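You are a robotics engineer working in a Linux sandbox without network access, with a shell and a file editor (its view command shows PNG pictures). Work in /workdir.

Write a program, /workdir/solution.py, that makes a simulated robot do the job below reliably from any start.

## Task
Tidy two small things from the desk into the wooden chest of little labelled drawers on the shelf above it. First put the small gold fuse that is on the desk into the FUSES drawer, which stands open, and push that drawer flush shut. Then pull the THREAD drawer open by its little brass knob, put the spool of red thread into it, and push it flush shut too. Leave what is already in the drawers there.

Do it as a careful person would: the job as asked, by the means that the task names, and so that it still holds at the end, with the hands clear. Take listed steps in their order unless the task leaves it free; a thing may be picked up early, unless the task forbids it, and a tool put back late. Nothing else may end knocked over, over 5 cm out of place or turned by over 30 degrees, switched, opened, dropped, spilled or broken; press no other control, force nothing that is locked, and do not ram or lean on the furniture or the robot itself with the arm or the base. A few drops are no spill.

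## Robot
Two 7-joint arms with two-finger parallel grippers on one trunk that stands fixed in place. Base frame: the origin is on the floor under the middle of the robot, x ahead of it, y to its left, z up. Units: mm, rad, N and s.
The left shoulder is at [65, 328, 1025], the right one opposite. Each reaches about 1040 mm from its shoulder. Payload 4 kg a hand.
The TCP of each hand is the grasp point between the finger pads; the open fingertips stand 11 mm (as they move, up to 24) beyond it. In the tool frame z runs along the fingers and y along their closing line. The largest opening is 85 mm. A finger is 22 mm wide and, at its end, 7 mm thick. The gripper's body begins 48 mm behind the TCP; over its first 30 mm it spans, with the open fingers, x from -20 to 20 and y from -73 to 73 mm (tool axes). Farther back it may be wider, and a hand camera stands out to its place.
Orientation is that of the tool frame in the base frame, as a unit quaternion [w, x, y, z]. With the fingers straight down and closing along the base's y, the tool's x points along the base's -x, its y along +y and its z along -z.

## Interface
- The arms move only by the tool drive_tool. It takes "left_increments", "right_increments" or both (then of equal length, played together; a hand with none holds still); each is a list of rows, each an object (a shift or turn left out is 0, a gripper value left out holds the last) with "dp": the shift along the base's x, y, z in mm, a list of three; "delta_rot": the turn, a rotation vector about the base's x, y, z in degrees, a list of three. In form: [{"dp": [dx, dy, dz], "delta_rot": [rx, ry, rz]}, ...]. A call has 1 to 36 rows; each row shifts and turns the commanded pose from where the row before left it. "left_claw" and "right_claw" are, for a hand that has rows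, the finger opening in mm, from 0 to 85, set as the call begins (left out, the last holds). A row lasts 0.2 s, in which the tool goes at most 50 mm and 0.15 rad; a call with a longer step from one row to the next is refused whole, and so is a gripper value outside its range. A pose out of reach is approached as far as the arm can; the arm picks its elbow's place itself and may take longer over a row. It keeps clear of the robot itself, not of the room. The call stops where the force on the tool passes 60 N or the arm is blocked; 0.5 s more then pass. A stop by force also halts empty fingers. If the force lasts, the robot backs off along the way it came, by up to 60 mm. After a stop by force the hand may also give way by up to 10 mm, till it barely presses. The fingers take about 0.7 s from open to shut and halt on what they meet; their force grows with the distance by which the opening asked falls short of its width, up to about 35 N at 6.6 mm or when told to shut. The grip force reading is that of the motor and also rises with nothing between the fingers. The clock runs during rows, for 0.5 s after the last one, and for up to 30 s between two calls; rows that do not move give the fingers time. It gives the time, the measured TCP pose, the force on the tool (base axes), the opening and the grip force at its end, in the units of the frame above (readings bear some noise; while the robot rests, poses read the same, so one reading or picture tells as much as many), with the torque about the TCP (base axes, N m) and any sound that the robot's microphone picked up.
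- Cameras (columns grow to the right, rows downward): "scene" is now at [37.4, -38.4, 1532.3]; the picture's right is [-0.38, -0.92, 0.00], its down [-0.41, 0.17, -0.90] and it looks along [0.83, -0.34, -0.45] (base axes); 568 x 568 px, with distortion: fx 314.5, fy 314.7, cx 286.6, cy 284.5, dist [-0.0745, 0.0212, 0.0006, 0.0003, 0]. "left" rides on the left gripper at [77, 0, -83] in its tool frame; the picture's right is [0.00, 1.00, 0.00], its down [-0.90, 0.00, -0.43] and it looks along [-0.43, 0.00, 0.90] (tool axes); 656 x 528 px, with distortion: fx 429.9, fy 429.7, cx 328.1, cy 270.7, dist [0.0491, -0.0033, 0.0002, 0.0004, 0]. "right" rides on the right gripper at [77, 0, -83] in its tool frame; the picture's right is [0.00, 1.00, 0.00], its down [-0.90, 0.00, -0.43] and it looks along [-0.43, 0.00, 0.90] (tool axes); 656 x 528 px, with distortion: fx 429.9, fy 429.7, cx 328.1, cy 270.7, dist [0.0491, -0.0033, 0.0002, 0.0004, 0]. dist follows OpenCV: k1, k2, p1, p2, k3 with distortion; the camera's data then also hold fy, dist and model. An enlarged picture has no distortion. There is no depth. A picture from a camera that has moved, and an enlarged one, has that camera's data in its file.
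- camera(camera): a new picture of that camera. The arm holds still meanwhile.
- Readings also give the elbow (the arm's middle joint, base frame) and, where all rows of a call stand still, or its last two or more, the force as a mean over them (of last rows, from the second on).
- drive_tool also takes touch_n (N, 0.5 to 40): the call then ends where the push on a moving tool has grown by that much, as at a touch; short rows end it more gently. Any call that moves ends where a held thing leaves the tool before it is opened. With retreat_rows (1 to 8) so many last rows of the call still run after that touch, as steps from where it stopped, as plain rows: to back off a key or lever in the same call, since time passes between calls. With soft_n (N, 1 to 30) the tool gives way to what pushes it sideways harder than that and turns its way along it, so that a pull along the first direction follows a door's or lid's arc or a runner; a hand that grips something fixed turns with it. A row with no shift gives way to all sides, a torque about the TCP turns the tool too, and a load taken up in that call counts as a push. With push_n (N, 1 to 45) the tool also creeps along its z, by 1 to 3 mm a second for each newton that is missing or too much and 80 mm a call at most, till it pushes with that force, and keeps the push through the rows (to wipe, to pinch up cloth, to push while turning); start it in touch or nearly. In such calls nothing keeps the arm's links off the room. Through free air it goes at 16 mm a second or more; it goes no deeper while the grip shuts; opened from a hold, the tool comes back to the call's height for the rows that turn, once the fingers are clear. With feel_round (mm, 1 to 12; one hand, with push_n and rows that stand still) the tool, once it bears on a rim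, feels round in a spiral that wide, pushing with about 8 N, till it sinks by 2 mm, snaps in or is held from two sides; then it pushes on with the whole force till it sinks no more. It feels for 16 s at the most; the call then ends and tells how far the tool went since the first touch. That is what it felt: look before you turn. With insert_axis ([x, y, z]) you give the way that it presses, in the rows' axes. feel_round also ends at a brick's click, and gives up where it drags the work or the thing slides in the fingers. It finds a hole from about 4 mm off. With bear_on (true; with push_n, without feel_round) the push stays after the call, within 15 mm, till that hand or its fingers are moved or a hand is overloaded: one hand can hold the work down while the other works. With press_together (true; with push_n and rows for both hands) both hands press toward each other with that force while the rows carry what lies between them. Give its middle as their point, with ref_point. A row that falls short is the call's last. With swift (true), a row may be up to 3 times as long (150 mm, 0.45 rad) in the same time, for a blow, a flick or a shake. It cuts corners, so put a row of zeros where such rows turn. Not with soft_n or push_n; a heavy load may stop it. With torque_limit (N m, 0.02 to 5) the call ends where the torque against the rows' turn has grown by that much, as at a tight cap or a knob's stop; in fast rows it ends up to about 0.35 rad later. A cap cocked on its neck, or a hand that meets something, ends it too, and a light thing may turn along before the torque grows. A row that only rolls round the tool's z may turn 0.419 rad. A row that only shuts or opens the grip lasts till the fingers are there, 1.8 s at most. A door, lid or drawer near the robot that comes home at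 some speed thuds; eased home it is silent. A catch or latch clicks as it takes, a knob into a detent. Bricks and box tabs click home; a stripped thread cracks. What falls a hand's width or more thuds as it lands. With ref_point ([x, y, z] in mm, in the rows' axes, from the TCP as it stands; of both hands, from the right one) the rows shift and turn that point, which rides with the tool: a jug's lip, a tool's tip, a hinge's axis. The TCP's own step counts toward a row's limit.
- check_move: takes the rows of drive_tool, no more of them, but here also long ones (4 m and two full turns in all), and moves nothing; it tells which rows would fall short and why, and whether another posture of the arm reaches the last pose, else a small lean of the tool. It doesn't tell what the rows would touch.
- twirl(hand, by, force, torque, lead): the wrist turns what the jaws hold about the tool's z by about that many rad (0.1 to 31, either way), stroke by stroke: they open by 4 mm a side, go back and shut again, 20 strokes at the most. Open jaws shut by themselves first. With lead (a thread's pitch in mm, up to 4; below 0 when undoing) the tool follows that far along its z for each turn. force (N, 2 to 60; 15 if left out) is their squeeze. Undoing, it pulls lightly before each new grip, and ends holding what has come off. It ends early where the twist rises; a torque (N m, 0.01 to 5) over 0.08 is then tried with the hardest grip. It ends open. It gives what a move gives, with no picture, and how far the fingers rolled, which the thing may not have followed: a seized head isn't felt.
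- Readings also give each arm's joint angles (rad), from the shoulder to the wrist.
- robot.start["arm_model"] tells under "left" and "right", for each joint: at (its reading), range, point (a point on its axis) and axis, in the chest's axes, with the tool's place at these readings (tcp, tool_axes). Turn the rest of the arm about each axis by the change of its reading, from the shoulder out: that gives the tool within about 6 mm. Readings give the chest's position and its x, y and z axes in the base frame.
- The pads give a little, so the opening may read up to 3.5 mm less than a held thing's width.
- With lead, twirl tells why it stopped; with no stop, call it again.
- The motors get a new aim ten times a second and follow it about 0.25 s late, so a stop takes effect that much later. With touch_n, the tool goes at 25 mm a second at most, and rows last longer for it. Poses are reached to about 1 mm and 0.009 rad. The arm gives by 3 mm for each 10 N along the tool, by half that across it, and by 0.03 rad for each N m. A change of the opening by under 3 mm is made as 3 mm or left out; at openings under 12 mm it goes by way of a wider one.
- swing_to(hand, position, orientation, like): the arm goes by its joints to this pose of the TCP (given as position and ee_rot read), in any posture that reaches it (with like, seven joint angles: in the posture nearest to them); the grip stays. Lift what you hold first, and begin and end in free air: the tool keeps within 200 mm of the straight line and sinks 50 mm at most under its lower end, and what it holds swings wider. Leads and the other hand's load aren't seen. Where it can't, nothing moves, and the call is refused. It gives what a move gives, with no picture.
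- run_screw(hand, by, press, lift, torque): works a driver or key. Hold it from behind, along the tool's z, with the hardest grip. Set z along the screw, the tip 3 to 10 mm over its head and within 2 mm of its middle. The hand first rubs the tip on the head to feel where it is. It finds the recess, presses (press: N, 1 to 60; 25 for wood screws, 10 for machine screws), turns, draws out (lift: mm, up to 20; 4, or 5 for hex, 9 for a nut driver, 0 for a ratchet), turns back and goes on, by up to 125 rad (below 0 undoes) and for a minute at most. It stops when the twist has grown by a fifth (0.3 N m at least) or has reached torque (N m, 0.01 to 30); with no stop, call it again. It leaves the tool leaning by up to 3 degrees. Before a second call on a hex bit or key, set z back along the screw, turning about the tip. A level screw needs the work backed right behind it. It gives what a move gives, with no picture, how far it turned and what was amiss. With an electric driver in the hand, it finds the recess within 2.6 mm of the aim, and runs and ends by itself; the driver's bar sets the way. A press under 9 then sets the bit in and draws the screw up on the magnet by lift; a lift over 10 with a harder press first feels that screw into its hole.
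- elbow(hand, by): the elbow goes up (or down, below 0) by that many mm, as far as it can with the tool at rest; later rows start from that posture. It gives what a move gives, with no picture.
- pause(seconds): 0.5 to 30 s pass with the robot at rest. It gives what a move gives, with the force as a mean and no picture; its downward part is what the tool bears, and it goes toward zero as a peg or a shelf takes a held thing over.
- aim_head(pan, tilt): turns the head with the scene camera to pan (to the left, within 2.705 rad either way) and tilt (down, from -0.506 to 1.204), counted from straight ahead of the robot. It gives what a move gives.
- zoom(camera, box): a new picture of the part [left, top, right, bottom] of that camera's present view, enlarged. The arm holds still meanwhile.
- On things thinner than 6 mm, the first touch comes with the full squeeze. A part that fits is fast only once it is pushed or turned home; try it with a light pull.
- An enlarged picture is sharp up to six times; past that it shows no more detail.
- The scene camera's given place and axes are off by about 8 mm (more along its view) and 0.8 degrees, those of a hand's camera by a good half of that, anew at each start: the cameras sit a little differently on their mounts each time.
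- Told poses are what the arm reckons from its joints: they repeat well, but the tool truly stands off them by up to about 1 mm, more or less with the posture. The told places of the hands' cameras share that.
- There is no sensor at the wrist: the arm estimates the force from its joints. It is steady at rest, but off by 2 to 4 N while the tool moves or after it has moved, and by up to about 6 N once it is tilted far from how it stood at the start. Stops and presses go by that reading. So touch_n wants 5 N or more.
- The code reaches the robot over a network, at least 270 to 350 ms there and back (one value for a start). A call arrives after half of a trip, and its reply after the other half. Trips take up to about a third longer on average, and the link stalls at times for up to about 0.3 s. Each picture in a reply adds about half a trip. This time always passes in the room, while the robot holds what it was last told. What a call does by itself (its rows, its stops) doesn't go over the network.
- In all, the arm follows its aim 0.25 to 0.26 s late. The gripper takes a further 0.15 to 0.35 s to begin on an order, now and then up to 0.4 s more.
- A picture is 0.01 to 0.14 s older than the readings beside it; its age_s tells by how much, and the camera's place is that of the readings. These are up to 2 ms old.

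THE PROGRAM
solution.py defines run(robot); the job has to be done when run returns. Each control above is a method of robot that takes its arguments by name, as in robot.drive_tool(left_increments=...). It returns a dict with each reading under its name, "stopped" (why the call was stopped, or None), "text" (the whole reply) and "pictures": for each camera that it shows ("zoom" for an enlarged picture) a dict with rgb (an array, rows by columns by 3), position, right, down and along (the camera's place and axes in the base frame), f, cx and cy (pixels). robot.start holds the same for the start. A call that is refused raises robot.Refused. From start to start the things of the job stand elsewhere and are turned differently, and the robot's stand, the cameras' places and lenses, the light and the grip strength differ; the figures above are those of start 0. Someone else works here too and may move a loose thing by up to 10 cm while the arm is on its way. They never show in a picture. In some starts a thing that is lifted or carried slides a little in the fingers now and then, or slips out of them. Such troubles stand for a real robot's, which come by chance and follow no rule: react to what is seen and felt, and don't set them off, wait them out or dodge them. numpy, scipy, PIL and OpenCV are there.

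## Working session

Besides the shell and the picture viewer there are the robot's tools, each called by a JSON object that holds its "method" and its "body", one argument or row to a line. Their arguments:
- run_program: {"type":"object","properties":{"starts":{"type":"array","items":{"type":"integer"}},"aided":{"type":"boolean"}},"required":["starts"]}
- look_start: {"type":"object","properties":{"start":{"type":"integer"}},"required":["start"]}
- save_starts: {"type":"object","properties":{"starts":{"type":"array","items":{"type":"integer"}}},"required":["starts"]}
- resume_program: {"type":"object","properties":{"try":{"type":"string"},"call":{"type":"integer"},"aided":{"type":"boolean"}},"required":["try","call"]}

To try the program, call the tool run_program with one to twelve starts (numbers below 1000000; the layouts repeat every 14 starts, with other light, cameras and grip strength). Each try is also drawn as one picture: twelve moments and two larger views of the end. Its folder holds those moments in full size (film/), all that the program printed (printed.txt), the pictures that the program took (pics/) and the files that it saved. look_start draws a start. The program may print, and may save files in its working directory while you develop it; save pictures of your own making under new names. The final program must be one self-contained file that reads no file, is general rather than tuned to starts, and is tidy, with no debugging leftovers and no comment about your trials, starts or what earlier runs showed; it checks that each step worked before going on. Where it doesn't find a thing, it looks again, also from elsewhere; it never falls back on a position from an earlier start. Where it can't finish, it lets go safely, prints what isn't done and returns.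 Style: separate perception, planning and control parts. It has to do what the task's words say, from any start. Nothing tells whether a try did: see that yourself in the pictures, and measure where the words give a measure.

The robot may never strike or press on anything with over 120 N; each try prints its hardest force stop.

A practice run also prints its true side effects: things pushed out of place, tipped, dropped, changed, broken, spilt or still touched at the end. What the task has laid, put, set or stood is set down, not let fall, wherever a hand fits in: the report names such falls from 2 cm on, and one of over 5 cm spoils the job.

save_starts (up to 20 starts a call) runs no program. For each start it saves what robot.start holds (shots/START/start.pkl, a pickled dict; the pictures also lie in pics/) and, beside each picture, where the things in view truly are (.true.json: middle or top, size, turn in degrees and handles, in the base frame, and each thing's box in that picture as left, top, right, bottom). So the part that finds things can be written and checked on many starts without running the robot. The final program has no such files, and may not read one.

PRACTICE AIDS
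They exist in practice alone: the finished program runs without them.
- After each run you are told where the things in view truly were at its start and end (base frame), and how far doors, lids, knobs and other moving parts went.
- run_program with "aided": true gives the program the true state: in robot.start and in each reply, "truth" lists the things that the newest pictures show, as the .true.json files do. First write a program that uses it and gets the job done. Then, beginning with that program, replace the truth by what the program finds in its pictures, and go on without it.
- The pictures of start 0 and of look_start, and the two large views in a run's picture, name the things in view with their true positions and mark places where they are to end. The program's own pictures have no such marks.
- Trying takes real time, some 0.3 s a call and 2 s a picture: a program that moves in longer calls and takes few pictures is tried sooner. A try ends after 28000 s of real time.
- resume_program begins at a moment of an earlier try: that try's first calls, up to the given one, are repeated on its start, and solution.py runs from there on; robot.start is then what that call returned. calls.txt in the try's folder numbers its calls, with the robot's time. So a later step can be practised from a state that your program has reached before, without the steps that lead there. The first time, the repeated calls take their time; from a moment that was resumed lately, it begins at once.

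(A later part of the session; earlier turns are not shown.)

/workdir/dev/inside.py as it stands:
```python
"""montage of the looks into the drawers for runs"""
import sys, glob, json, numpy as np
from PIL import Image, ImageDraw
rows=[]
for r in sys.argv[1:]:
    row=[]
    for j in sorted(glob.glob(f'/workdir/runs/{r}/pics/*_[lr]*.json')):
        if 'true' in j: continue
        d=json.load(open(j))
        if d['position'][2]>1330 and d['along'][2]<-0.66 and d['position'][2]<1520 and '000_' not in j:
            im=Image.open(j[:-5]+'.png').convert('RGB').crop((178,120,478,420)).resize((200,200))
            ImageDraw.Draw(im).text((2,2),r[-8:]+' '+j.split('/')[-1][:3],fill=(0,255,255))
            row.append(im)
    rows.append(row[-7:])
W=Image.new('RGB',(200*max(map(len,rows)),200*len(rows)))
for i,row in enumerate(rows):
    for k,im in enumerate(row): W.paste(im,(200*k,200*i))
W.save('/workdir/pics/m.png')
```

{"method": "run_program", "body": {
  "starts": [202,203,204,205,206,207,208,209,210,211,212,213]
}}

```text
start 202: the program ran to its end; ended at 425 s after 147 calls; force stops 0; side effects: none; picture: runs/036_start202/film.png
truly, at the start (base frame, mm): plug fuse middle [769.0, -220.0, 774.0], turned -30.0 degrees; fuses drawer middle [734.0, -601.0, 1261.0], slid to 110.0 (shut 0.0, open 115.0); thread drawer middle [737.0, -753.0, 1261.0], slid to 0.0 (shut 0.0, open 115.0); thread spool middle [503.0, -459.0, 782.0], turned -33.0 degrees; reading glasses middle [410.0, -481.0, 769.0], turned -135.0 degrees; right hearing aid middle [577.0, -336.0, 765.0], turned -135.0 degrees; brooch middle [311.0, -580.0, 766.0], turned -135.0 degrees
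truly, at the end (base frame, mm): fuses drawer middle [812.0, -679.0, 1261.0], slid to -0.0 (shut 0.0, open 115.0); thread drawer middle [737.0, -753.0, 1261.0], slid to 0.0 (shut 0.0, open 115.0); reading glasses middle [410.0, -481.0, 769.0], turned -135.0 degrees; brooch middle [311.0, -580.0, 766.0], turned -135.0 degrees; ultrasonic cleaner clean key middle [483.0, -660.0, 793.0], slid to -0.0 (shut 0.0, open 4.0); ultrasonic cleaner lid middle [578.0, -691.0, 862.0], turned to -0.0 degrees (shut 0.0, open 105.0); Monday evening lid middle [339.0, -723.0, 784.0], turned to -0.0 degrees (shut 0.0, open 125.0); Tuesday evening lid middle [320.0, -742.0, 784.0], turned to -0.0 degrees (shut 0.0, open 125.0); Wednesday evening lid middle [302.0, -760.0, 784.0], turned to -0.0 degrees (shut 0.0, open 125.0); ultrasonic cleaner middle [560.0, -674.0, 807.0], turned -135.0 degrees; Thursday evening lid middle [284.0, -779.0, 784.0], turned to -0.0 degrees (shut 0.0, open 125.0); evening pill box middle [284.0, -779.0, 771.0], turned -135.0 degrees; Friday evening lid middle [265.0, -797.0, 784.0], turned to -0.0 degrees (shut 0.0, open 125.0); right hearing aid middle [577.0, -336.0, 765.0], turned -135.0 degrees; rechargeable battery middle [154.0, -737.0, 766.0], turned -135.0 degrees; Saturday evening lid middle [247.0, -815.0, 784.0], turned to -0.0 degrees (shut 0.0, open 125.0)
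truly, parts that move: fuses drawer slides from 0 (shut) to 115 (open) mm: 110 at the start, -0 to 110.1 on the way, -0 at the end; thread drawer slides from 0 (shut) to 115 (open) mm: 0 at the start, 0 to 107.8 on the way, 0 at the end; ultrasonic cleaner clean key slides from 0 (shut) to 4 (open) mm: -0 at the start, -0 to -0 on the way, -0 at the end; ultrasonic cleaner lid turns from 0 (shut) to 105 (open) degrees: -0 at the start, -0 to -0 on the way, -0 at the end; Monday evening lid turns from 0 (shut) to 125 (open) degrees: -0 at the start, -0 to -0 on the way, -0 at the end; Tuesday evening lid turns from 0 (shut) to 125 (open) degrees: -0 at the start, -0 to -0 on the way, -0 at the end; Wednesday evening lid turns from 0 (shut) to 125 (open) degrees: -0 at the start, -0 to -0 on the way, -0 at the end; hearing aid dryer dry key slides from 0 (shut) to 4 (open) mm: -0 at the start, -0 to -0 on the way, -0 at the end
The fuse and the spool are in their drawers, and both drawers are shut.

start 203: the program ran to its end; ended at 450 s after 164 calls; force stops 0; side effects: none; picture: runs/036_start203/film.png
truly, at the start (base frame, mm): plug fuse middle [665.0, -146.0, 774.0], turned -124.0 degrees; fuses drawer middle [663.0, -601.0, 1261.0], slid to 110.0 (shut 0.0, open 115.0); thread drawer middle [667.0, -753.0, 1261.0], slid to 0.0 (shut 0.0, open 115.0); thread spool middle [602.0, -592.0, 782.0], turned 44.0 degrees; right hearing aid middle [507.0, -336.0, 765.0], turned -135.0 degrees; reading glasses middle [339.0, -481.0, 769.0], turned -135.0 degrees; left hearing aid middle [563.0, -279.0, 765.0], turned -135.0 degrees; hearing aid dryer dry key middle [621.0, -458.0, 791.0], slid to -0.0 (shut 0.0, open 4.0)
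truly, at the end (base frame, mm): fuses drawer middle [741.0, -679.0, 1261.0], slid to -0.0 (shut 0.0, open 115.0); thread drawer middle [667.0, -753.0, 1261.0], slid to -0.0 (shut 0.0, open 115.0); ultrasonic cleaner lid middle [508.0, -691.0, 862.0], turned to -0.0 degrees (shut 0.0, open 105.0); reading glasses middle [339.0, -481.0, 769.0], turned -135.0 degrees; ultrasonic cleaner clean key middle [412.0, -660.0, 793.0], slid to -0.0 (shut 0.0, open 4.0); brooch middle [240.0, -580.0, 766.0], turned -135.0 degrees; ultrasonic cleaner middle [490.0, -674.0, 807.0], turned -135.0 degrees; Monday evening lid middle [268.0, -723.0, 784.0], turned to -0.0 degrees (shut 0.0, open 125.0); Tuesday evening lid middle [250.0, -742.0, 784.0], turned to -0.0 degrees (shut 0.0, open 125.0); right hearing aid middle [507.0, -336.0, 765.0], turned -135.0 degrees; hearing aid dryer dry key middle [621.0, -458.0, 791.0], slid to -0.0 (shut 0.0, open 4.0); Wednesday evening lid middle [231.0, -760.0, 784.0], turned to -0.0 degrees (shut 0.0, open 125.0); hearing aid dryer lid middle [689.0, -491.0, 821.0], turned to -0.0 degrees (shut 0.0, open 105.0); Thursday evening lid middle [213.0, -779.0, 784.0], turned to -0.0 degrees (shut 0.0, open 125.0); evening pill box middle [214.0, -779.0, 771.0], turned -135.0 degrees; thread spool middle [670.0, -773.0, 1261.0], turned -135.0 degrees
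truly, parts that move: fuses drawer slides from 0 (shut) to 115 (open) mm: 110 at the start, -0 to 110 on the way, -0 at the end; thread drawer slides from 0 (shut) to 115 (open) mm: 0 at the start, 0 to 109.9 on the way, -0 at the end; hearing aid dryer dry key slides from 0 (shut) to 4 (open) mm: -0 at the start, -0 to -0 on the way, -0 at the end; ultrasonic cleaner lid turns from 0 (shut) to 105 (open) degrees: -0 at the start, -0 to -0 on the way, -0 at the end; ultrasonic cleaner clean key slides from 0 (shut) to 4 (open) mm: -0 at the start, -0 to -0 on the way, -0 at the end; hearing aid dryer lid turns from 0 (shut) to 105 (open) degrees: -0 at the start, -0 to -0 on the way, -0 at the end; Monday evening lid turns from 0 (shut) to 125 (open) degrees: -0 at the start, -0 to -0 on the way, -0 at the end; Tuesday evening lid turns from 0 (shut) to 125 (open) degrees: -0 at the start, -0 to -0 on the way, -0 at the end
The fuse and the spool are in their drawers, and both drawers are shut.

start 204: the program ran to its end; ended at 531 s after 182 calls; force stops 0; side effects: none; picture: runs/036_start204/film.png
truly, at the start (base frame, mm): plug fuse middle [872.0, 242.0, 774.0], turned 72.0 degrees; fuses drawer middle [894.0, 44.0, 1261.0], slid to 110.0 (shut 0.0, open 115.0); thread drawer middle [1004.0, -61.0, 1261.0], slid to 0.0 (shut 0.0, open 115.0); thread spool middle [558.0, 60.0, 782.0], turned -124.0 degrees; brooch middle [580.0, -240.0, 766.0], turned -90.0 degrees; rechargeable battery middle [580.0, -463.0, 766.0], turned -90.0 degrees; pill cup middle [600.0, 470.0, 780.0], turned -90.0 degrees
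truly, at the end (base frame, mm): plug fuse middle [978.0, 36.0, 1253.0], turned 15.0 degrees; fuses drawer middle [1004.0, 44.0, 1261.0], slid to -0.0 (shut 0.0, open 115.0); thread drawer middle [1004.0, -61.0, 1261.0], slid to -0.0 (shut 0.0, open 115.0); rechargeable battery middle [580.0, -508.0, 766.0], turned -90.0 degrees; rechargeable battery middle [580.0, -553.0, 766.0], turned -90.0 degrees; rechargeable battery middle [580.0, -463.0, 766.0], turned -90.0 degrees; pill cup middle [600.0, 470.0, 780.0], turned -90.0 degrees; shopping list middle [580.0, -680.0, 761.0], its own corners [[506.0, -636.0, 760.0], [515.0, -736.0, 761.0], [654.0, -724.0, 760.0], [645.0, -624.0, 760.0]], 100% lying open; plant mister trigger middle [743.0, 664.0, 964.0], turned to -0.0 degrees (shut 0.0, open 24.0); plant mister middle [712.0, 676.0, 908.0], turned 70.0 degrees
truly, parts that move: fuses drawer slides from 0 (shut) to 115 (open) mm: 110 at the start, -0 to 110.3 on the way, -0 at the end; thread drawer slides from 0 (shut) to 115 (open) mm: 0 at the start, 0 to 109.3 on the way, -0 at the end; plant mister trigger turns from 0 (shut) to 24 (open) degrees: -0 at the start, -0 to -0 on the way, -0 at the end; chalk drawer slides from 0 (shut) to 115 (open) mm: 0 at the start, 0 to 0 on the way, 0 at the end; spares drawer slides from 0 (shut) to 115 (open) mm: 0 at the start, 0 to 0 on the way, 0 at the end; dice drawer slides from 0 (shut) to 115 (open) mm: 0 at the start, 0 to 0 on the way, 0 at the end; magnets drawer slides from 0 (shut) to 115 (open) mm: 0 at the start, 0 to 0 on the way, 0 at the end; thimbles drawer slides from 0 (shut) to 115 (open) mm: 0 at the start, 0 to 0 on the way, 0 at the end
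The fuse and the spool are in their drawers, and both drawers are shut.

start 205: the program ran to its end; ended at 475 s after 159 calls; force stops 0; side effects: none; picture: runs/036_start205/film.png
truly, at the start (base frame, mm): plug fuse middle [641.0, 100.0, 774.0], turned -98.0 degrees; fuses drawer middle [894.0, 44.0, 1261.0], slid to 110.0 (shut 0.0, open 115.0); thread drawer middle [1004.0, -61.0, 1261.0], slid to 0.0 (shut 0.0, open 115.0); thread spool middle [611.0, 17.0, 782.0], turned 112.0 degrees; brooch middle [580.0, -240.0, 766.0], turned -90.0 degrees; rechargeable battery middle [580.0, -463.0, 766.0], turned -90.0 degrees; pill cup middle [600.0, 470.0, 780.0], turned -90.0 degrees
truly, at the end (base frame, mm): plug fuse middle [971.0, 33.0, 1253.0], turned -108.0 degrees; fuses drawer middle [1004.0, 44.0, 1261.0], slid to -0.0 (shut 0.0, open 115.0); thread drawer middle [1004.0, -61.0, 1261.0], slid to -0.0 (shut 0.0, open 115.0); rechargeable battery middle [580.0, -508.0, 766.0], turned -90.0 degrees; rechargeable battery middle [580.0, -553.0, 766.0], turned -90.0 degrees; rechargeable battery middle [580.0, -463.0, 766.0], turned -90.0 degrees; pill cup middle [600.0, 470.0, 780.0], turned -90.0 degrees; shopping list middle [580.0, -680.0, 761.0], its own corners [[506.0, -636.0, 760.0], [515.0, -736.0, 761.0], [654.0, -724.0, 760.0], [645.0, -624.0, 760.0]], 100% lying open; plant mister trigger middle [743.0, 664.0, 964.0], turned to -0.0 degrees (shut 0.0, open 24.0); plant mister middle [712.0, 676.0, 908.0], turned 70.0 degrees
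truly, parts that move: fuses drawer slides from 0 (shut) to 115 (open) mm: 110 at the start, -0 to 110.1 on the way, -0 at the end; thread drawer slides from 0 (shut) to 115 (open) mm: 0 at the start, 0 to 107.6 on the way, -0 at the end; plant mister trigger turns from 0 (shut) to 24 (open) degrees: -0 at the start, -0 to -0 on the way, -0 at the end; chalk drawer slides from 0 (shut) to 115 (open) mm: 0 at the start, 0 to 0 on the way, 0 at the end; magnets drawer slides from 0 (shut) to 115 (open) mm: 0 at the start, 0 to 0 on the way, 0 at the end; spares drawer slides from 0 (shut) to 115 (open) mm: 0 at the start, 0 to 0 on the way, 0 at the end; dice drawer slides from 0 (shut) to 115 (open) mm: 0 at the start, 0 to 0 on the way, 0 at the end; rings drawer slides from 0 (shut) to 115 (open) mm: 0 at the start, 0 to 0 on the way, 0 at the end
The fuse and the spool are in their drawers, and both drawers are shut.

start 206: the program ran to its end; ended at 547 s after 193 calls; force stops 0; side effects: none; picture: runs/036_start206/film.png
truly, at the start (base frame, mm): plug fuse middle [671.0, 37.0, 774.0], turned -146.0 degrees; fuses drawer middle [894.0, -56.0, 1261.0], slid to 110.0 (shut 0.0, open 115.0); thread drawer middle [1004.0, -161.0, 1261.0], slid to 0.0 (shut 0.0, open 115.0); thread spool middle [657.0, -95.0, 782.0], turned 131.0 degrees; pill cup middle [600.0, 370.0, 780.0], turned -90.0 degrees; brooch middle [580.0, -340.0, 766.0], turned -90.0 degrees; reading glasses middle [580.0, -200.0, 769.0], turned -90.0 degrees
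truly, at the end (base frame, mm): plug fuse middle [967.0, -42.0, 1253.0], turned -125.0 degrees; fuses drawer middle [1004.0, -56.0, 1261.0], slid to -0.0 (shut 0.0, open 115.0); thread drawer middle [1004.0, -161.0, 1261.0], slid to -0.0 (shut 0.0, open 115.0); thread spool middle [974.0, -176.0, 1254.0], turned -74.0 degrees; rechargeable battery middle [580.0, -563.0, 766.0], turned -90.0 degrees; rechargeable battery middle [580.0, -608.0, 766.0], turned -90.0 degrees; plant mister middle [712.0, 576.0, 908.0], turned 70.0 degrees; plant mister trigger middle [743.0, 564.0, 964.0], turned to -0.0 degrees (shut 0.0, open 24.0); rechargeable battery middle [580.0, -653.0, 766.0], turned -90.0 degrees; pill cup middle [600.0, 370.0, 780.0], turned -90.0 degrees; brooch middle [580.0, -340.0, 766.0], turned -90.0 degrees
truly, parts that move: fuses drawer slides from 0 (shut) to 115 (open) mm: 110 at the start, -0 to 110.5 on the way, -0 at the end; thread drawer slides from 0 (shut) to 115 (open) mm: 0 at the start, 0 to 109.7 on the way, -0 at the end; plant mister trigger turns from 0 (shut) to 24 (open) degrees: -0 at the start, -0 to -0 on the way, -0 at the end; magnets drawer slides from 0 (shut) to 115 (open) mm: 0 at the start, 0 to 0 on the way, 0 at the end; chalk drawer slides from 0 (shut) to 115 (open) mm: 0 at the start, 0 to 0 on the way, 0 at the end; rings drawer slides from 0 (shut) to 115 (open) mm: 0 at the start, 0 to 0 on the way, 0 at the end; beads drawer slides from 0 (shut) to 115 (open) mm: 0 at the start, 0 to 0 on the way, 0 at the end; spares drawer slides from 0 (shut) to 115 (open) mm: 0 at the start, 0 to 0 on the way, 0 at the end
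Trying again: the spool slipped from the fingers.
The fuse and the spool are in their drawers, and both drawers are shut.

start 207: the program ran to its end; ended at 441 s after 160 calls; force stops 0; side effects: none; picture: runs/036_start207/film.png
truly, at the start (base frame, mm): plug fuse middle [686.0, 132.0, 774.0], turned 57.0 degrees; fuses drawer middle [894.0, -156.0, 1261.0], slid to 110.0 (shut 0.0, open 115.0); thread drawer middle [1004.0, -261.0, 1261.0], slid to 0.0 (shut 0.0, open 115.0); thread spool middle [672.0, -106.0, 782.0], turned -4.0 degrees; reading glasses middle [580.0, -300.0, 769.0], turned -90.0 degrees; pill cup middle [600.0, 270.0, 780.0], turned -90.0 degrees; plant mister trigger middle [743.0, 464.0, 964.0], turned to -0.0 degrees (shut 0.0, open 24.0); brooch middle [580.0, -440.0, 766.0], turned -90.0 degrees; plant mister middle [712.0, 476.0, 908.0], turned 70.0 degrees
truly, at the end (base frame, mm): fuses drawer middle [1004.0, -156.0, 1261.0], slid to -0.0 (shut 0.0, open 115.0); thread drawer middle [1004.0, -261.0, 1261.0], slid to -0.0 (shut 0.0, open 115.0); thread spool middle [982.0, -277.0, 1261.0], turned -40.0 degrees; brooch middle [580.0, -440.0, 766.0], turned -90.0 degrees; plant mister middle [712.0, 476.0, 908.0], turned 70.0 degrees; plant mister trigger middle [743.0, 464.0, 964.0], turned to -0.0 degrees (shut 0.0, open 24.0); rechargeable battery middle [580.0, -663.0, 766.0], turned -90.0 degrees; rechargeable battery middle [580.0, -708.0, 766.0], turned -90.0 degrees; reading glasses middle [580.0, -300.0, 769.0], turned -90.0 degrees
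truly, parts that move: fuses drawer slides from 0 (shut) to 115 (open) mm: 110 at the start, -0 to 110 on the way, -0 at the end; thread drawer slides from 0 (shut) to 115 (open) mm: 0 at the start, 0 to 108 on the way, -0 at the end; plant mister trigger turns from 0 (shut) to 24 (open) degrees: -0 at the start, -0 to -0 on the way, -0 at the end; magnets drawer slides from 0 (shut) to 115 (open) mm: 0 at the start, 0 to 0 on the way, 0 at the end; chalk drawer slides from 0 (shut) to 115 (open) mm: 0 at the start, 0 to 0 on the way, 0 at the end; rings drawer slides from 0 (shut) to 115 (open) mm: 0 at the start, 0 to 0 on the way, 0 at the end; spares drawer slides from 0 (shut) to 115 (open) mm: 0 at the start, 0 to 0 on the way, 0 at the end; beads drawer slides from 0 (shut) to 115 (open) mm: 0 at the start, 0 to 0 on the way, 0 at the end
The fuse and the spool are in their drawers, and both drawers are shut.

start 208: the program ran to its end; ended at 449 s after 152 calls; force stops 0; side effects: none; picture: runs/036_start208/film.png
truly, at the start (base frame, mm): plug fuse middle [694.0, 429.0, 774.0], turned 100.0 degrees; fuses drawer middle [894.0, 244.0, 1261.0], slid to 110.0 (shut 0.0, open 115.0); thread drawer middle [1004.0, 139.0, 1261.0], slid to 0.0 (shut 0.0, open 115.0); thread spool middle [711.0, 282.0, 782.0], turned -93.0 degrees; rechargeable battery middle [580.0, -353.0, 766.0], turned -90.0 degrees; rechargeable battery middle [580.0, -308.0, 766.0], turned -90.0 degrees; rechargeable battery middle [580.0, -263.0, 766.0], turned -90.0 degrees; right hearing aid middle [596.0, 321.0, 765.0], turned -90.0 degrees; left hearing aid middle [596.0, 401.0, 765.0], turned -90.0 degrees; shopping list middle [580.0, -480.0,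 761.0], its own corners [[506.0, -436.0, 760.0], [515.0, -536.0, 761.0], [654.0, -524.0, 760.0], [645.0, -424.0, 760.0]], 100% lying open
truly, at the end (base frame, mm): fuses drawer inside top [1006.0, 244.0, 1239.0], turned -90.0 degrees; fuses drawer middle [1004.0, 244.0, 1261.0], slid to -0.0 (shut 0.0, open 115.0); thread drawer middle [1004.0, 139.0, 1261.0], slid to -0.0 (shut 0.0, open 115.0); thread spool middle [980.0, 120.0, 1261.0], turned -115.0 degrees; paid stamp middle [560.0, -620.0, 794.0], turned -90.0 degrees; shopping list middle [580.0, -480.0, 761.0], its own corners [[506.0, -436.0, 760.0], [515.0, -536.0, 761.0], [654.0, -524.0, 760.0], [645.0, -424.0, 760.0]], 100% lying open; left hearing aid middle [596.0, 401.0, 765.0], turned -90.0 degrees; rechargeable battery middle [580.0, -353.0, 766.0], turned -90.0 degrees; pill cup middle [600.0, 670.0, 780.0], turned -90.0 degrees; rechargeable battery middle [580.0, -308.0, 766.0], turned -90.0 degrees; receipt pad middle [580.0, -730.0, 764.0], turned -90.0 degrees; right hearing aid middle [596.0, 321.0, 765.0], turned -90.0 degrees
truly, parts that move: fuses drawer slides from 0 (shut) to 115 (open) mm: 110 at the start, -0 to 110.2 on the way, -0 at the end; thread drawer slides from 0 (shut) to 115 (open) mm: 0 at the start, 0 to 107.6 on the way, -0 at the end; chalk drawer slides from 0 (shut) to 115 (open) mm: 0 at the start, 0 to 0 on the way, 0 at the end; magnets drawer slides from 0 (shut) to 115 (open) mm: 0 at the start, 0 to 0 on the way, 0 at the end; spares drawer slides from 0 (shut) to 115 (open) mm: 0 at the start, 0 to 0 on the way, 0 at the end; rings drawer slides from 0 (shut) to 115 (open) mm: 0 at the start, 0 to 0 on the way, 0 at the end; dice drawer slides from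 0 (shut) to 115 (open) mm: 0 at the start, 0 to 0 on the way, 0 at the end; beads drawer slides from 0 (shut) to 115 (open) mm: 0 at the start, 0 to 0 on the way, 0 at the end
The fuse and the spool are in their drawers, and both drawers are shut.

start 209: the program ran to its end; ended at 482 s after 170 calls; force stops 0; side effects: none; picture: runs/036_start209/film.png
truly, at the start (base frame, mm): plug fuse middle [769.0, 462.0, 774.0], turned -61.0 degrees; fuses drawer middle [894.0, 244.0, 1261.0], slid to 110.0 (shut 0.0, open 115.0); thread drawer middle [1004.0, 139.0, 1261.0], slid to 0.0 (shut 0.0, open 115.0); thread spool middle [714.0, 315.0, 782.0], turned -5.0 degrees; rechargeable battery middle [580.0, -353.0, 766.0], turned -90.0 degrees; rechargeable battery middle [580.0, -308.0, 766.0], turned -90.0 degrees; rechargeable battery middle [580.0, -263.0, 766.0], turned -90.0 degrees; right hearing aid middle [596.0, 321.0, 765.0], turned -90.0 degrees; left hearing aid middle [596.0, 401.0, 765.0], turned -90.0 degrees; shopping list middle [580.0, -480.0, 761.0], its own corners [[506.0, -436.0, 760.0], [515.0, -536.0, 761.0], [654.0, -524.0, 760.0], [645.0, -424.0, 760.0]], 100% lying open
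truly, at the end (base frame, mm): fuses drawer middle [1004.0, 244.0, 1261.0], slid to -0.0 (shut 0.0, open 115.0); thread drawer middle [1004.0, 139.0, 1261.0], slid to -0.0 (shut 0.0, open 115.0); thread spool middle [982.0, 122.0, 1261.0], turned -54.0 degrees; paid stamp middle [560.0, -620.0, 794.0], turned -90.0 degrees; shopping list middle [580.0, -480.0, 761.0], its own corners [[506.0, -436.0, 760.0], [515.0, -536.0, 761.0], [654.0, -524.0, 760.0], [645.0, -424.0, 760.0]], 100% lying open; left hearing aid middle [596.0, 401.0, 765.0], turned -90.0 degrees; rechargeable battery middle [580.0, -353.0, 766.0], turned -90.0 degrees; pill cup middle [600.0, 670.0, 780.0], turned -90.0 degrees; rechargeable battery middle [580.0, -308.0, 766.0], turned -90.0 degrees; receipt pad middle [580.0, -730.0, 764.0], turned -90.0 degrees; right hearing aid middle [596.0, 321.0, 765.0], turned -90.0 degrees
truly, parts that move: fuses drawer slides from 0 (shut) to 115 (open) mm: 110 at the start, -0 to 110.1 on the way, -0 at the end; thread drawer slides from 0 (shut) to 115 (open) mm: 0 at the start, 0 to 109.3 on the way, -0 at the end; chalk drawer slides from 0 (shut) to 115 (open) mm: 0 at the start, 0 to 0 on the way, 0 at the end; magnets drawer slides from 0 (shut) to 115 (open) mm: 0 at the start, 0 to 0 on the way, 0 at the end; spares drawer slides from 0 (shut) to 115 (open) mm: 0 at the start, 0 to 0 on the way, 0 at the end; dice drawer slides from 0 (shut) to 115 (open) mm: 0 at the start, 0 to 0 on the way, 0 at the end; rings drawer slides from 0 (shut) to 115 (open) mm: 0 at the start, 0 to 0 on the way, 0 at the end; beads drawer slides from 0 (shut) to 115 (open) mm: 0 at the start, 0 to 0 on the way, 0 at the end
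The fuse and the spool are in their drawers, and both drawers are shut.

start 210: the program ran to its end; ended at 378 s after 140 calls; force stops 0; side effects: none; picture: runs/036_start210/film.png
truly, at the start (base frame, mm): plug fuse middle [671.0, -138.0, 774.0], turned 132.0 degrees; fuses drawer middle [875.0, -459.0, 1261.0], slid to 110.0 (shut 0.0, open 115.0); thread drawer middle [879.0, -611.0, 1261.0], slid to 0.0 (shut 0.0, open 115.0); thread spool middle [750.0, -272.0, 782.0], turned -157.0 degrees; brooch middle [453.0, -438.0, 766.0], turned -135.0 degrees; reading glasses middle [552.0, -339.0, 769.0], turned -135.0 degrees; Monday evening lid middle [480.0, -582.0, 784.0], turned to -0.0 degrees (shut 0.0, open 125.0); Tuesday evening lid middle [462.0, -600.0, 784.0], turned to -0.0 degrees (shut 0.0, open 125.0)
truly, at the end (base frame, mm): fuses drawer middle [953.0, -537.0, 1261.0], slid to -0.0 (shut 0.0, open 115.0); thread drawer middle [879.0, -611.0, 1261.0], slid to -0.0 (shut 0.0, open 115.0); Tuesday evening lid middle [462.0, -600.0, 784.0], turned to -0.0 degrees (shut 0.0, open 125.0); Wednesday evening lid middle [443.0, -619.0, 784.0], turned to -0.0 degrees (shut 0.0, open 125.0); Monday evening lid middle [480.0, -582.0, 784.0], turned to -0.0 degrees (shut 0.0, open 125.0); Thursday evening lid middle [425.0, -637.0, 784.0], turned to -0.0 degrees (shut 0.0, open 125.0); rechargeable battery middle [295.0, -596.0, 766.0], turned -135.0 degrees; Friday evening lid middle [407.0, -656.0, 784.0], turned to -0.0 degrees (shut 0.0, open 125.0); Saturday evening lid middle [388.0, -674.0, 784.0], turned to -0.0 degrees (shut 0.0, open 125.0); brooch middle [453.0, -438.0, 766.0], turned -135.0 degrees; evening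 pill box middle [426.0, -638.0, 771.0], turned -135.0 degrees; Sunday evening lid middle [370.0, -692.0, 784.0], turned to -0.0 degrees (shut 0.0, open 125.0); rechargeable battery middle [263.0, -628.0, 766.0], turned -135.0 degrees; rechargeable battery middle [231.0, -659.0, 766.0], turned -135.0 degrees; ultrasonic cleaner clean key middle [624.0, -519.0, 793.0], slid to -0.0 (shut 0.0, open 4.0); clock winding crank middle [569.0, -786.0, 1295.0], turned to 0.0 degrees (shut 0.0, open 360.0)
truly, parts that move: fuses drawer slides from 0 (shut) to 115 (open) mm: 110 at the start, -0 to 110.5 on the way, -0 at the end; thread drawer slides from 0 (shut) to 115 (open) mm: 0 at the start, 0 to 106.8 on the way, -0 at the end; Monday evening lid turns from 0 (shut) to 125 (open) degrees: -0 at the start, -0 to -0 on the way, -0 at the end; Tuesday evening lid turns from 0 (shut) to 125 (open) degrees: -0 at the start, -0 to -0 on the way, -0 at the end; Wednesday evening lid turns from 0 (shut) to 125 (open) degrees: -0 at the start, -0 to -0 on the way, -0 at the end; Thursday evening lid turns from 0 (shut) to 125 (open) degrees: -0 at the start, -0 to -0 on the way, -0 at the end; Friday evening lid turns from 0 (shut) to 125 (open) degrees: -0 at the start, -0 to -0 on the way, -0 at the end; Saturday evening lid turns from 0 (shut) to 125 (open) degrees: -0 at the start, -0 to -0 on the way, -0 at the end
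The fuse and the spool are in their drawers, and both drawers are shut.

start 211: the program ran to its end; ended at 596 s after 215 calls; force stops 0; side effects: none; picture: runs/036_start211/film.png
truly, at the start (base frame, mm): plug fuse middle [548.0, 547.0, 774.0], turned -142.0 degrees; fuses drawer middle [894.0, 244.0, 1261.0], slid to 110.0 (shut 0.0, open 115.0); thread drawer middle [1004.0, 139.0, 1261.0], slid to 0.0 (shut 0.0, open 115.0); thread spool middle [641.0, 221.0, 782.0], turned 42.0 degrees; rechargeable battery middle [580.0, -353.0, 766.0], turned -90.0 degrees; rechargeable battery middle [580.0, -308.0, 766.0], turned -90.0 degrees; rechargeable battery middle [580.0, -263.0, 766.0], turned -90.0 degrees; right hearing aid middle [596.0, 321.0, 765.0], turned -90.0 degrees; left hearing aid middle [596.0, 401.0, 765.0], turned -90.0 degrees; shopping list middle [580.0, -480.0, 761.0], its own corners [[506.0, -436.0, 760.0], [515.0, -536.0, 761.0], [654.0, -524.0, 760.0], [645.0, -424.0, 760.0]], 100% lying open
truly, at the end (base frame, mm): plug fuse middle [994.0, 229.0, 1253.0], turned -126.0 degrees; fuses drawer middle [1004.0, 244.0, 1261.0], slid to -0.0 (shut 0.0, open 115.0); thread drawer middle [1004.0, 139.0, 1261.0], slid to -0.0 (shut 0.0, open 115.0); thread spool middle [981.0, 118.0, 1261.0], turned 62.0 degrees; paid stamp middle [560.0, -620.0, 794.0], turned -90.0 degrees; shopping list middle [580.0, -480.0, 761.0], its own corners [[506.0, -436.0, 760.0], [515.0, -536.0, 761.0], [654.0, -524.0, 760.0], [645.0, -424.0, 760.0]], 100% lying open; rechargeable battery middle [580.0, -353.0, 766.0], turned -90.0 degrees; left hearing aid middle [596.0, 401.0, 765.0], turned -90.0 degrees; pill cup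 middle [600.0, 670.0, 780.0], turned -90.0 degrees; rechargeable battery middle [580.0, -308.0, 766.0], turned -90.0 degrees; receipt pad middle [580.0, -730.0, 764.0], turned -90.0 degrees; right hearing aid middle [596.0, 321.0, 765.0], turned -90.0 degrees
truly, parts that move: fuses drawer slides from 0 (shut) to 115 (open) mm: 110 at the start, -0 to 110 on the way, -0 at the end; thread drawer slides from 0 (shut) to 115 (open) mm: 0 at the start, 0 to 109.7 on the way, -0 at the end; chalk drawer slides from 0 (shut) to 115 (open) mm: 0 at the start, 0 to 0 on the way, 0 at the end; spares drawer slides from 0 (shut) to 115 (open) mm: 0 at the start, 0 to 0 on the way, 0 at the end; magnets drawer slides from 0 (shut) to 115 (open) mm: 0 at the start, 0 to 0 on the way, 0 at the end; rings drawer slides from 0 (shut) to 115 (open) mm: 0 at the start, 0 to 0 on the way, 0 at the end; dice drawer slides from 0 (shut) to 115 (open) mm: 0 at the start, 0 to 0 on the way, 0 at the end; thimbles drawer slides from 0 (shut) to 115 (open) mm: 0 at the start, 0 to 0 on the way, 0 at the end
The fuse and the spool are in their drawers, and both drawers are shut.

start 212: the program ran to its end; ended at 464 s after 166 calls; force stops 0; side effects: none; picture: runs/036_start212/film.png
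truly, at the start (base frame, mm): plug fuse middle [652.0, -239.0, 774.0], turned 13.0 degrees; fuses drawer middle [663.0, -672.0, 1261.0], slid to 110.0 (shut 0.0, open 115.0); thread spool middle [602.0, -600.0, 782.0], turned -162.0 degrees; right hearing aid middle [507.0, -406.0, 765.0], turned -135.0 degrees; left hearing aid middle [563.0, -350.0, 765.0], turned -135.0 degrees; reading glasses middle [339.0, -552.0, 769.0], turned -135.0 degrees
truly, at the end (base frame, mm): fuses drawer middle [741.0, -749.0, 1261.0], slid to -0.0 (shut 0.0, open 115.0); thread drawer middle [667.0, -824.0, 1261.0], slid to -0.0 (shut 0.0, open 115.0); reading glasses middle [339.0, -552.0, 769.0], turned -135.0 degrees; ultrasonic cleaner lid middle [508.0, -762.0, 862.0], turned to -0.0 degrees (shut 0.0, open 105.0); ultrasonic cleaner clean key middle [412.0, -731.0, 793.0], slid to -0.0 (shut 0.0, open 4.0); brooch middle [240.0, -651.0, 766.0], turned -135.0 degrees; right hearing aid middle [507.0, -406.0, 765.0], turned -135.0 degrees; hearing aid dryer dry key middle [621.0, -529.0, 791.0], slid to -0.0 (shut 0.0, open 4.0); ultrasonic cleaner middle [490.0, -744.0, 807.0], turned -135.0 degrees; left hearing aid middle [563.0, -350.0, 765.0], turned -135.0 degrees; Monday evening lid middle [268.0, -794.0, 784.0], turned to -0.0 degrees (shut 0.0, open 125.0); hearing aid dryer lid middle [689.0, -562.0, 821.0], turned to -0.0 degrees (shut 0.0, open 105.0); Tuesday evening lid middle [250.0, -812.0, 784.0], turned to -0.0 degrees (shut 0.0, open 125.0); hearing aid dryer middle [674.0, -546.0, 787.0], turned -135.0 degrees
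truly, parts that move: fuses drawer slides from 0 (shut) to 115 (open) mm: 110 at the start, -0 to 110.2 on the way, -0 at the end; ultrasonic cleaner lid turns from 0 (shut) to 105 (open) degrees: -0 at the start, -0 to -0 on the way, -0 at the end; hearing aid dryer lid turns from 0 (shut) to 105 (open) degrees: -0 at the start, -0 to -0 on the way, -0 at the end; thread drawer slides from 0 (shut) to 115 (open) mm: 0 at the start, 0 to 109.9 on the way, -0 at the end; ultrasonic cleaner clean key slides from 0 (shut) to 4 (open) mm: -0 at the start, -0 to -0 on the way, -0 at the end; hearing aid dryer dry key slides from 0 (shut) to 4 (open) mm: -0 at the start, -0 to -0 on the way, -0 at the end; Monday evening lid turns from 0 (shut) to 125 (open) degrees: -0 at the start, -0 to -0 on the way, -0 at the end; Tuesday evening lid turns from 0 (shut) to 125 (open) degrees: -0 at the start, -0 to -0 on the way, -0 at the end
The fuse and the spool are in their drawers, and both drawers are shut.

start 213: the program ran to its end; ended at 402 s after 146 calls; force stops 0; side effects: none; picture: runs/036_start213/film.png
truly, at the start (base frame, mm): plug fuse middle [691.0, -507.0, 774.0], turned -16.0 degrees; fuses drawer middle [344.0, -894.0, 1261.0], slid to 110.0 (shut 0.0, open 115.0); thread drawer middle [239.0, -1004.0, 1261.0], slid to 0.0 (shut 0.0, open 115.0)
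truly, at the end (base frame, mm): fuses drawer middle [344.0, -1004.0, 1261.0], slid to -0.0 (shut 0.0, open 115.0); thread drawer middle [239.0, -1004.0, 1261.0], slid to -0.0 (shut 0.0, open 115.0); right hearing aid middle [421.0, -596.0, 765.0], turned -180.0 degrees; left hearing aid middle [501.0, -596.0, 765.0], turned -180.0 degrees; reading glasses middle [200.0, -580.0, 769.0], turned 180.0 degrees; hearing aid dryer dry key middle [416.0, -763.0, 791.0], slid to -0.0 (shut 0.0, open 4.0); hearing aid dryer lid middle [440.0, -835.0, 821.0], turned to -0.0 degrees (shut 0.0, open 105.0); hearing aid dryer middle [440.0, -813.0, 787.0], turned 180.0 degrees; ultrasonic cleaner lid middle [170.0, -848.0, 862.0], turned to -0.0 degrees (shut 0.0, open 105.0); ultrasonic cleaner clean key middle [124.0, -758.0, 793.0], slid to -0.0 (shut 0.0, open 4.0)
truly, parts that move: fuses drawer slides from 0 (shut) to 115 (open) mm: 110 at the start, -0 to 110 on the way, -0 at the end; thread drawer slides from 0 (shut) to 115 (open) mm: 0 at the start, 0 to 108.3 on the way, -0 at the end; ultrasonic cleaner lid turns from 0 (shut) to 105 (open) degrees: -0 at the start, -0 to -0 on the way, -0 at the end; ultrasonic cleaner clean key slides from 0 (shut) to 4 (open) mm: -0 at the start, -0 to -0 on the way, -0 at the end; hearing aid dryer dry key slides from 0 (shut) to 4 (open) mm: -0 at the start, -0 to -0 on the way, -0 at the end; hearing aid dryer lid turns from 0 (shut) to 105 (open) degrees: -0 at the start, -0 to -0 on the way, -0 at the end; magnets drawer slides from 0 (shut) to 115 (open) mm: 0 at the start, 0 to 0 on the way, 0 at the end; chalk drawer slides from 0 (shut) to 115 (open) mm: 0 at the start, 0 to 0 on the way, 0 at the end
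The fuse and the spool are in their drawers, and both drawers are shut.
```

```bash
cd /workdir && python3 dev/inside.py 033_start200 033_start201 036_start20{2,3,4,5,6} && cp pics/m.png pics/in_a.png && python3 dev/inside.py 036_start20{7,8,9} 036_start21{0,1,2,3} && cp pics/m.png pics/in_b.png
```

```text
(no output)
```

View /workdir/pics/in_a.png

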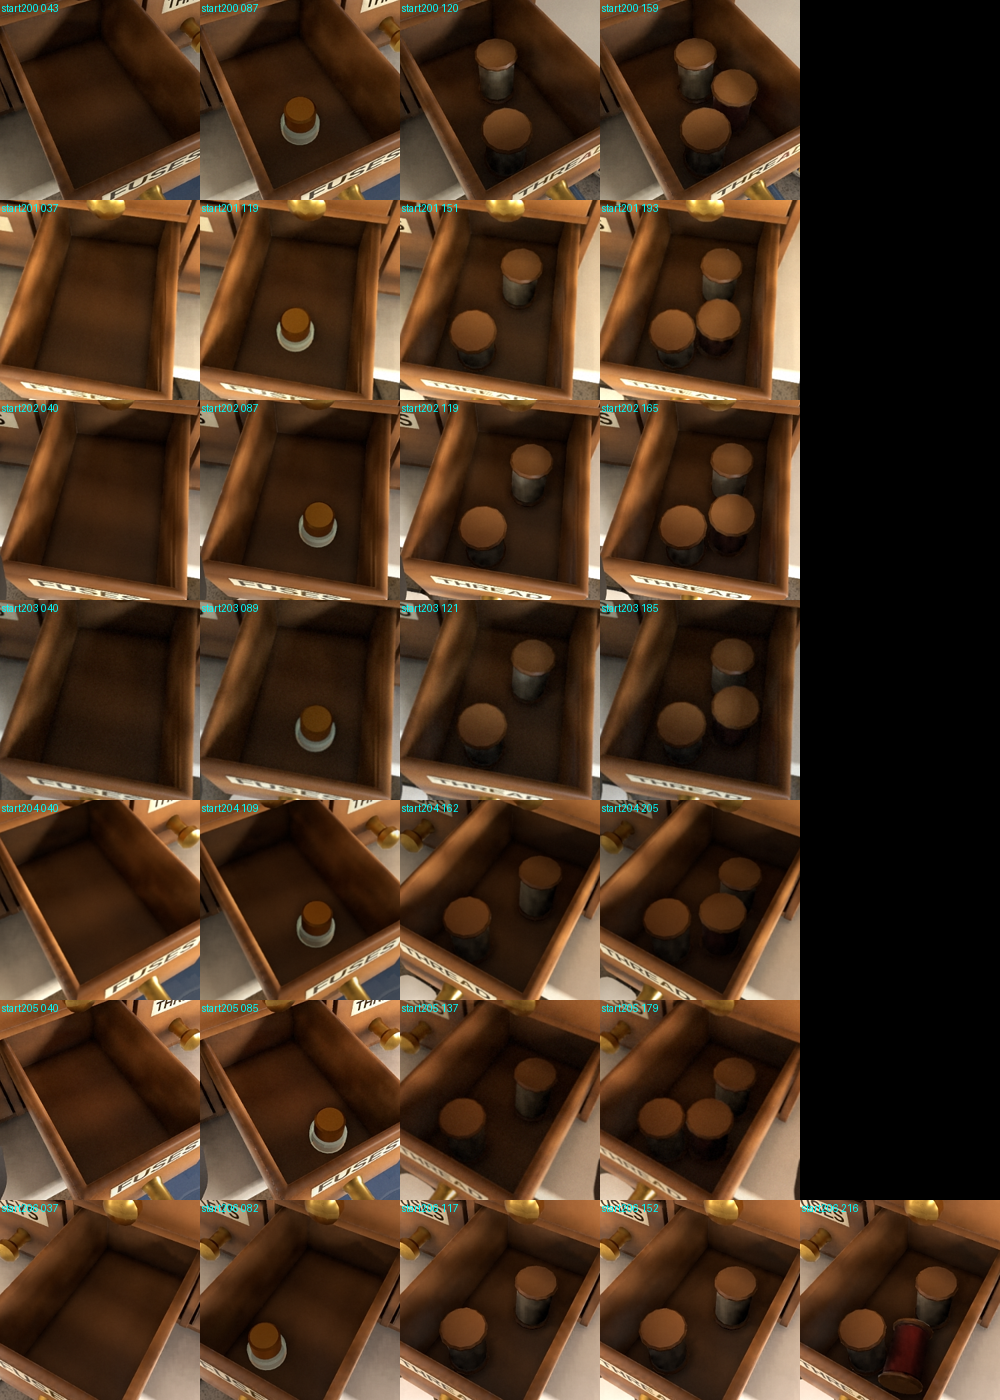

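View /workdir/pics/in_b.png

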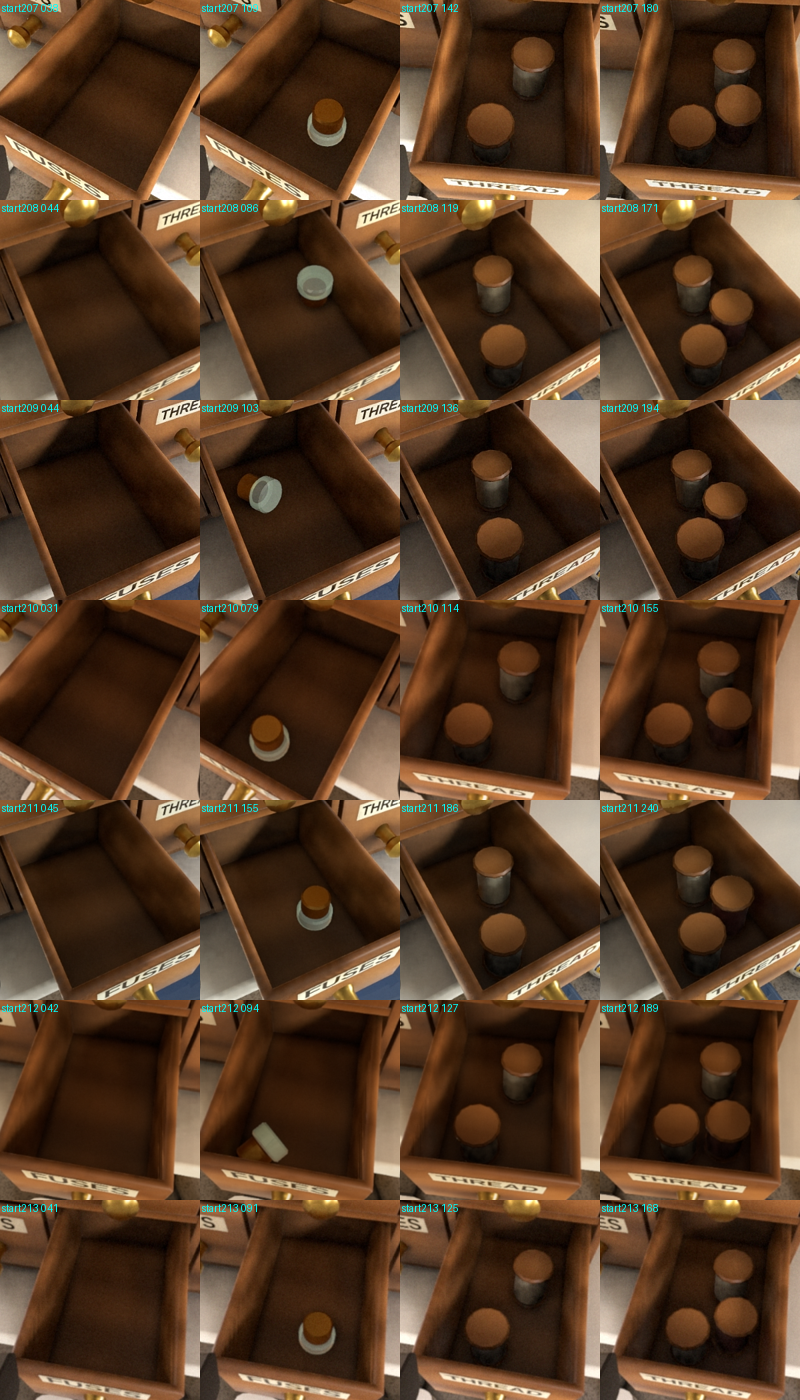

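```bash
cd /workdir && cmp solution.py runs/036_start213/solution.py && cmp solution.py runs/033_start200/solution.py && echo same; python3 dev/lint.py solution.py; grep -nE "open\(|pickle|truth|LOG|TODO|debug|sleep" solution.py | grep -v "pull_open"; grep -n "print(" solution.py
```

```text
same
unused def run
1883:                print(f"Trying again: {missed}.")
1905:        print(f"Starting the step anew: {fault}.")
1921:            print(f"Stopped: {fault}. Not done: " + "; ".join(name for name, _, _ in steps[done:]) + ".")
1924:        print("The fuse and the spool are in their drawers, and both drawers are shut.")
1928:        print(f"The hand could not be put away: {fault}.")
```

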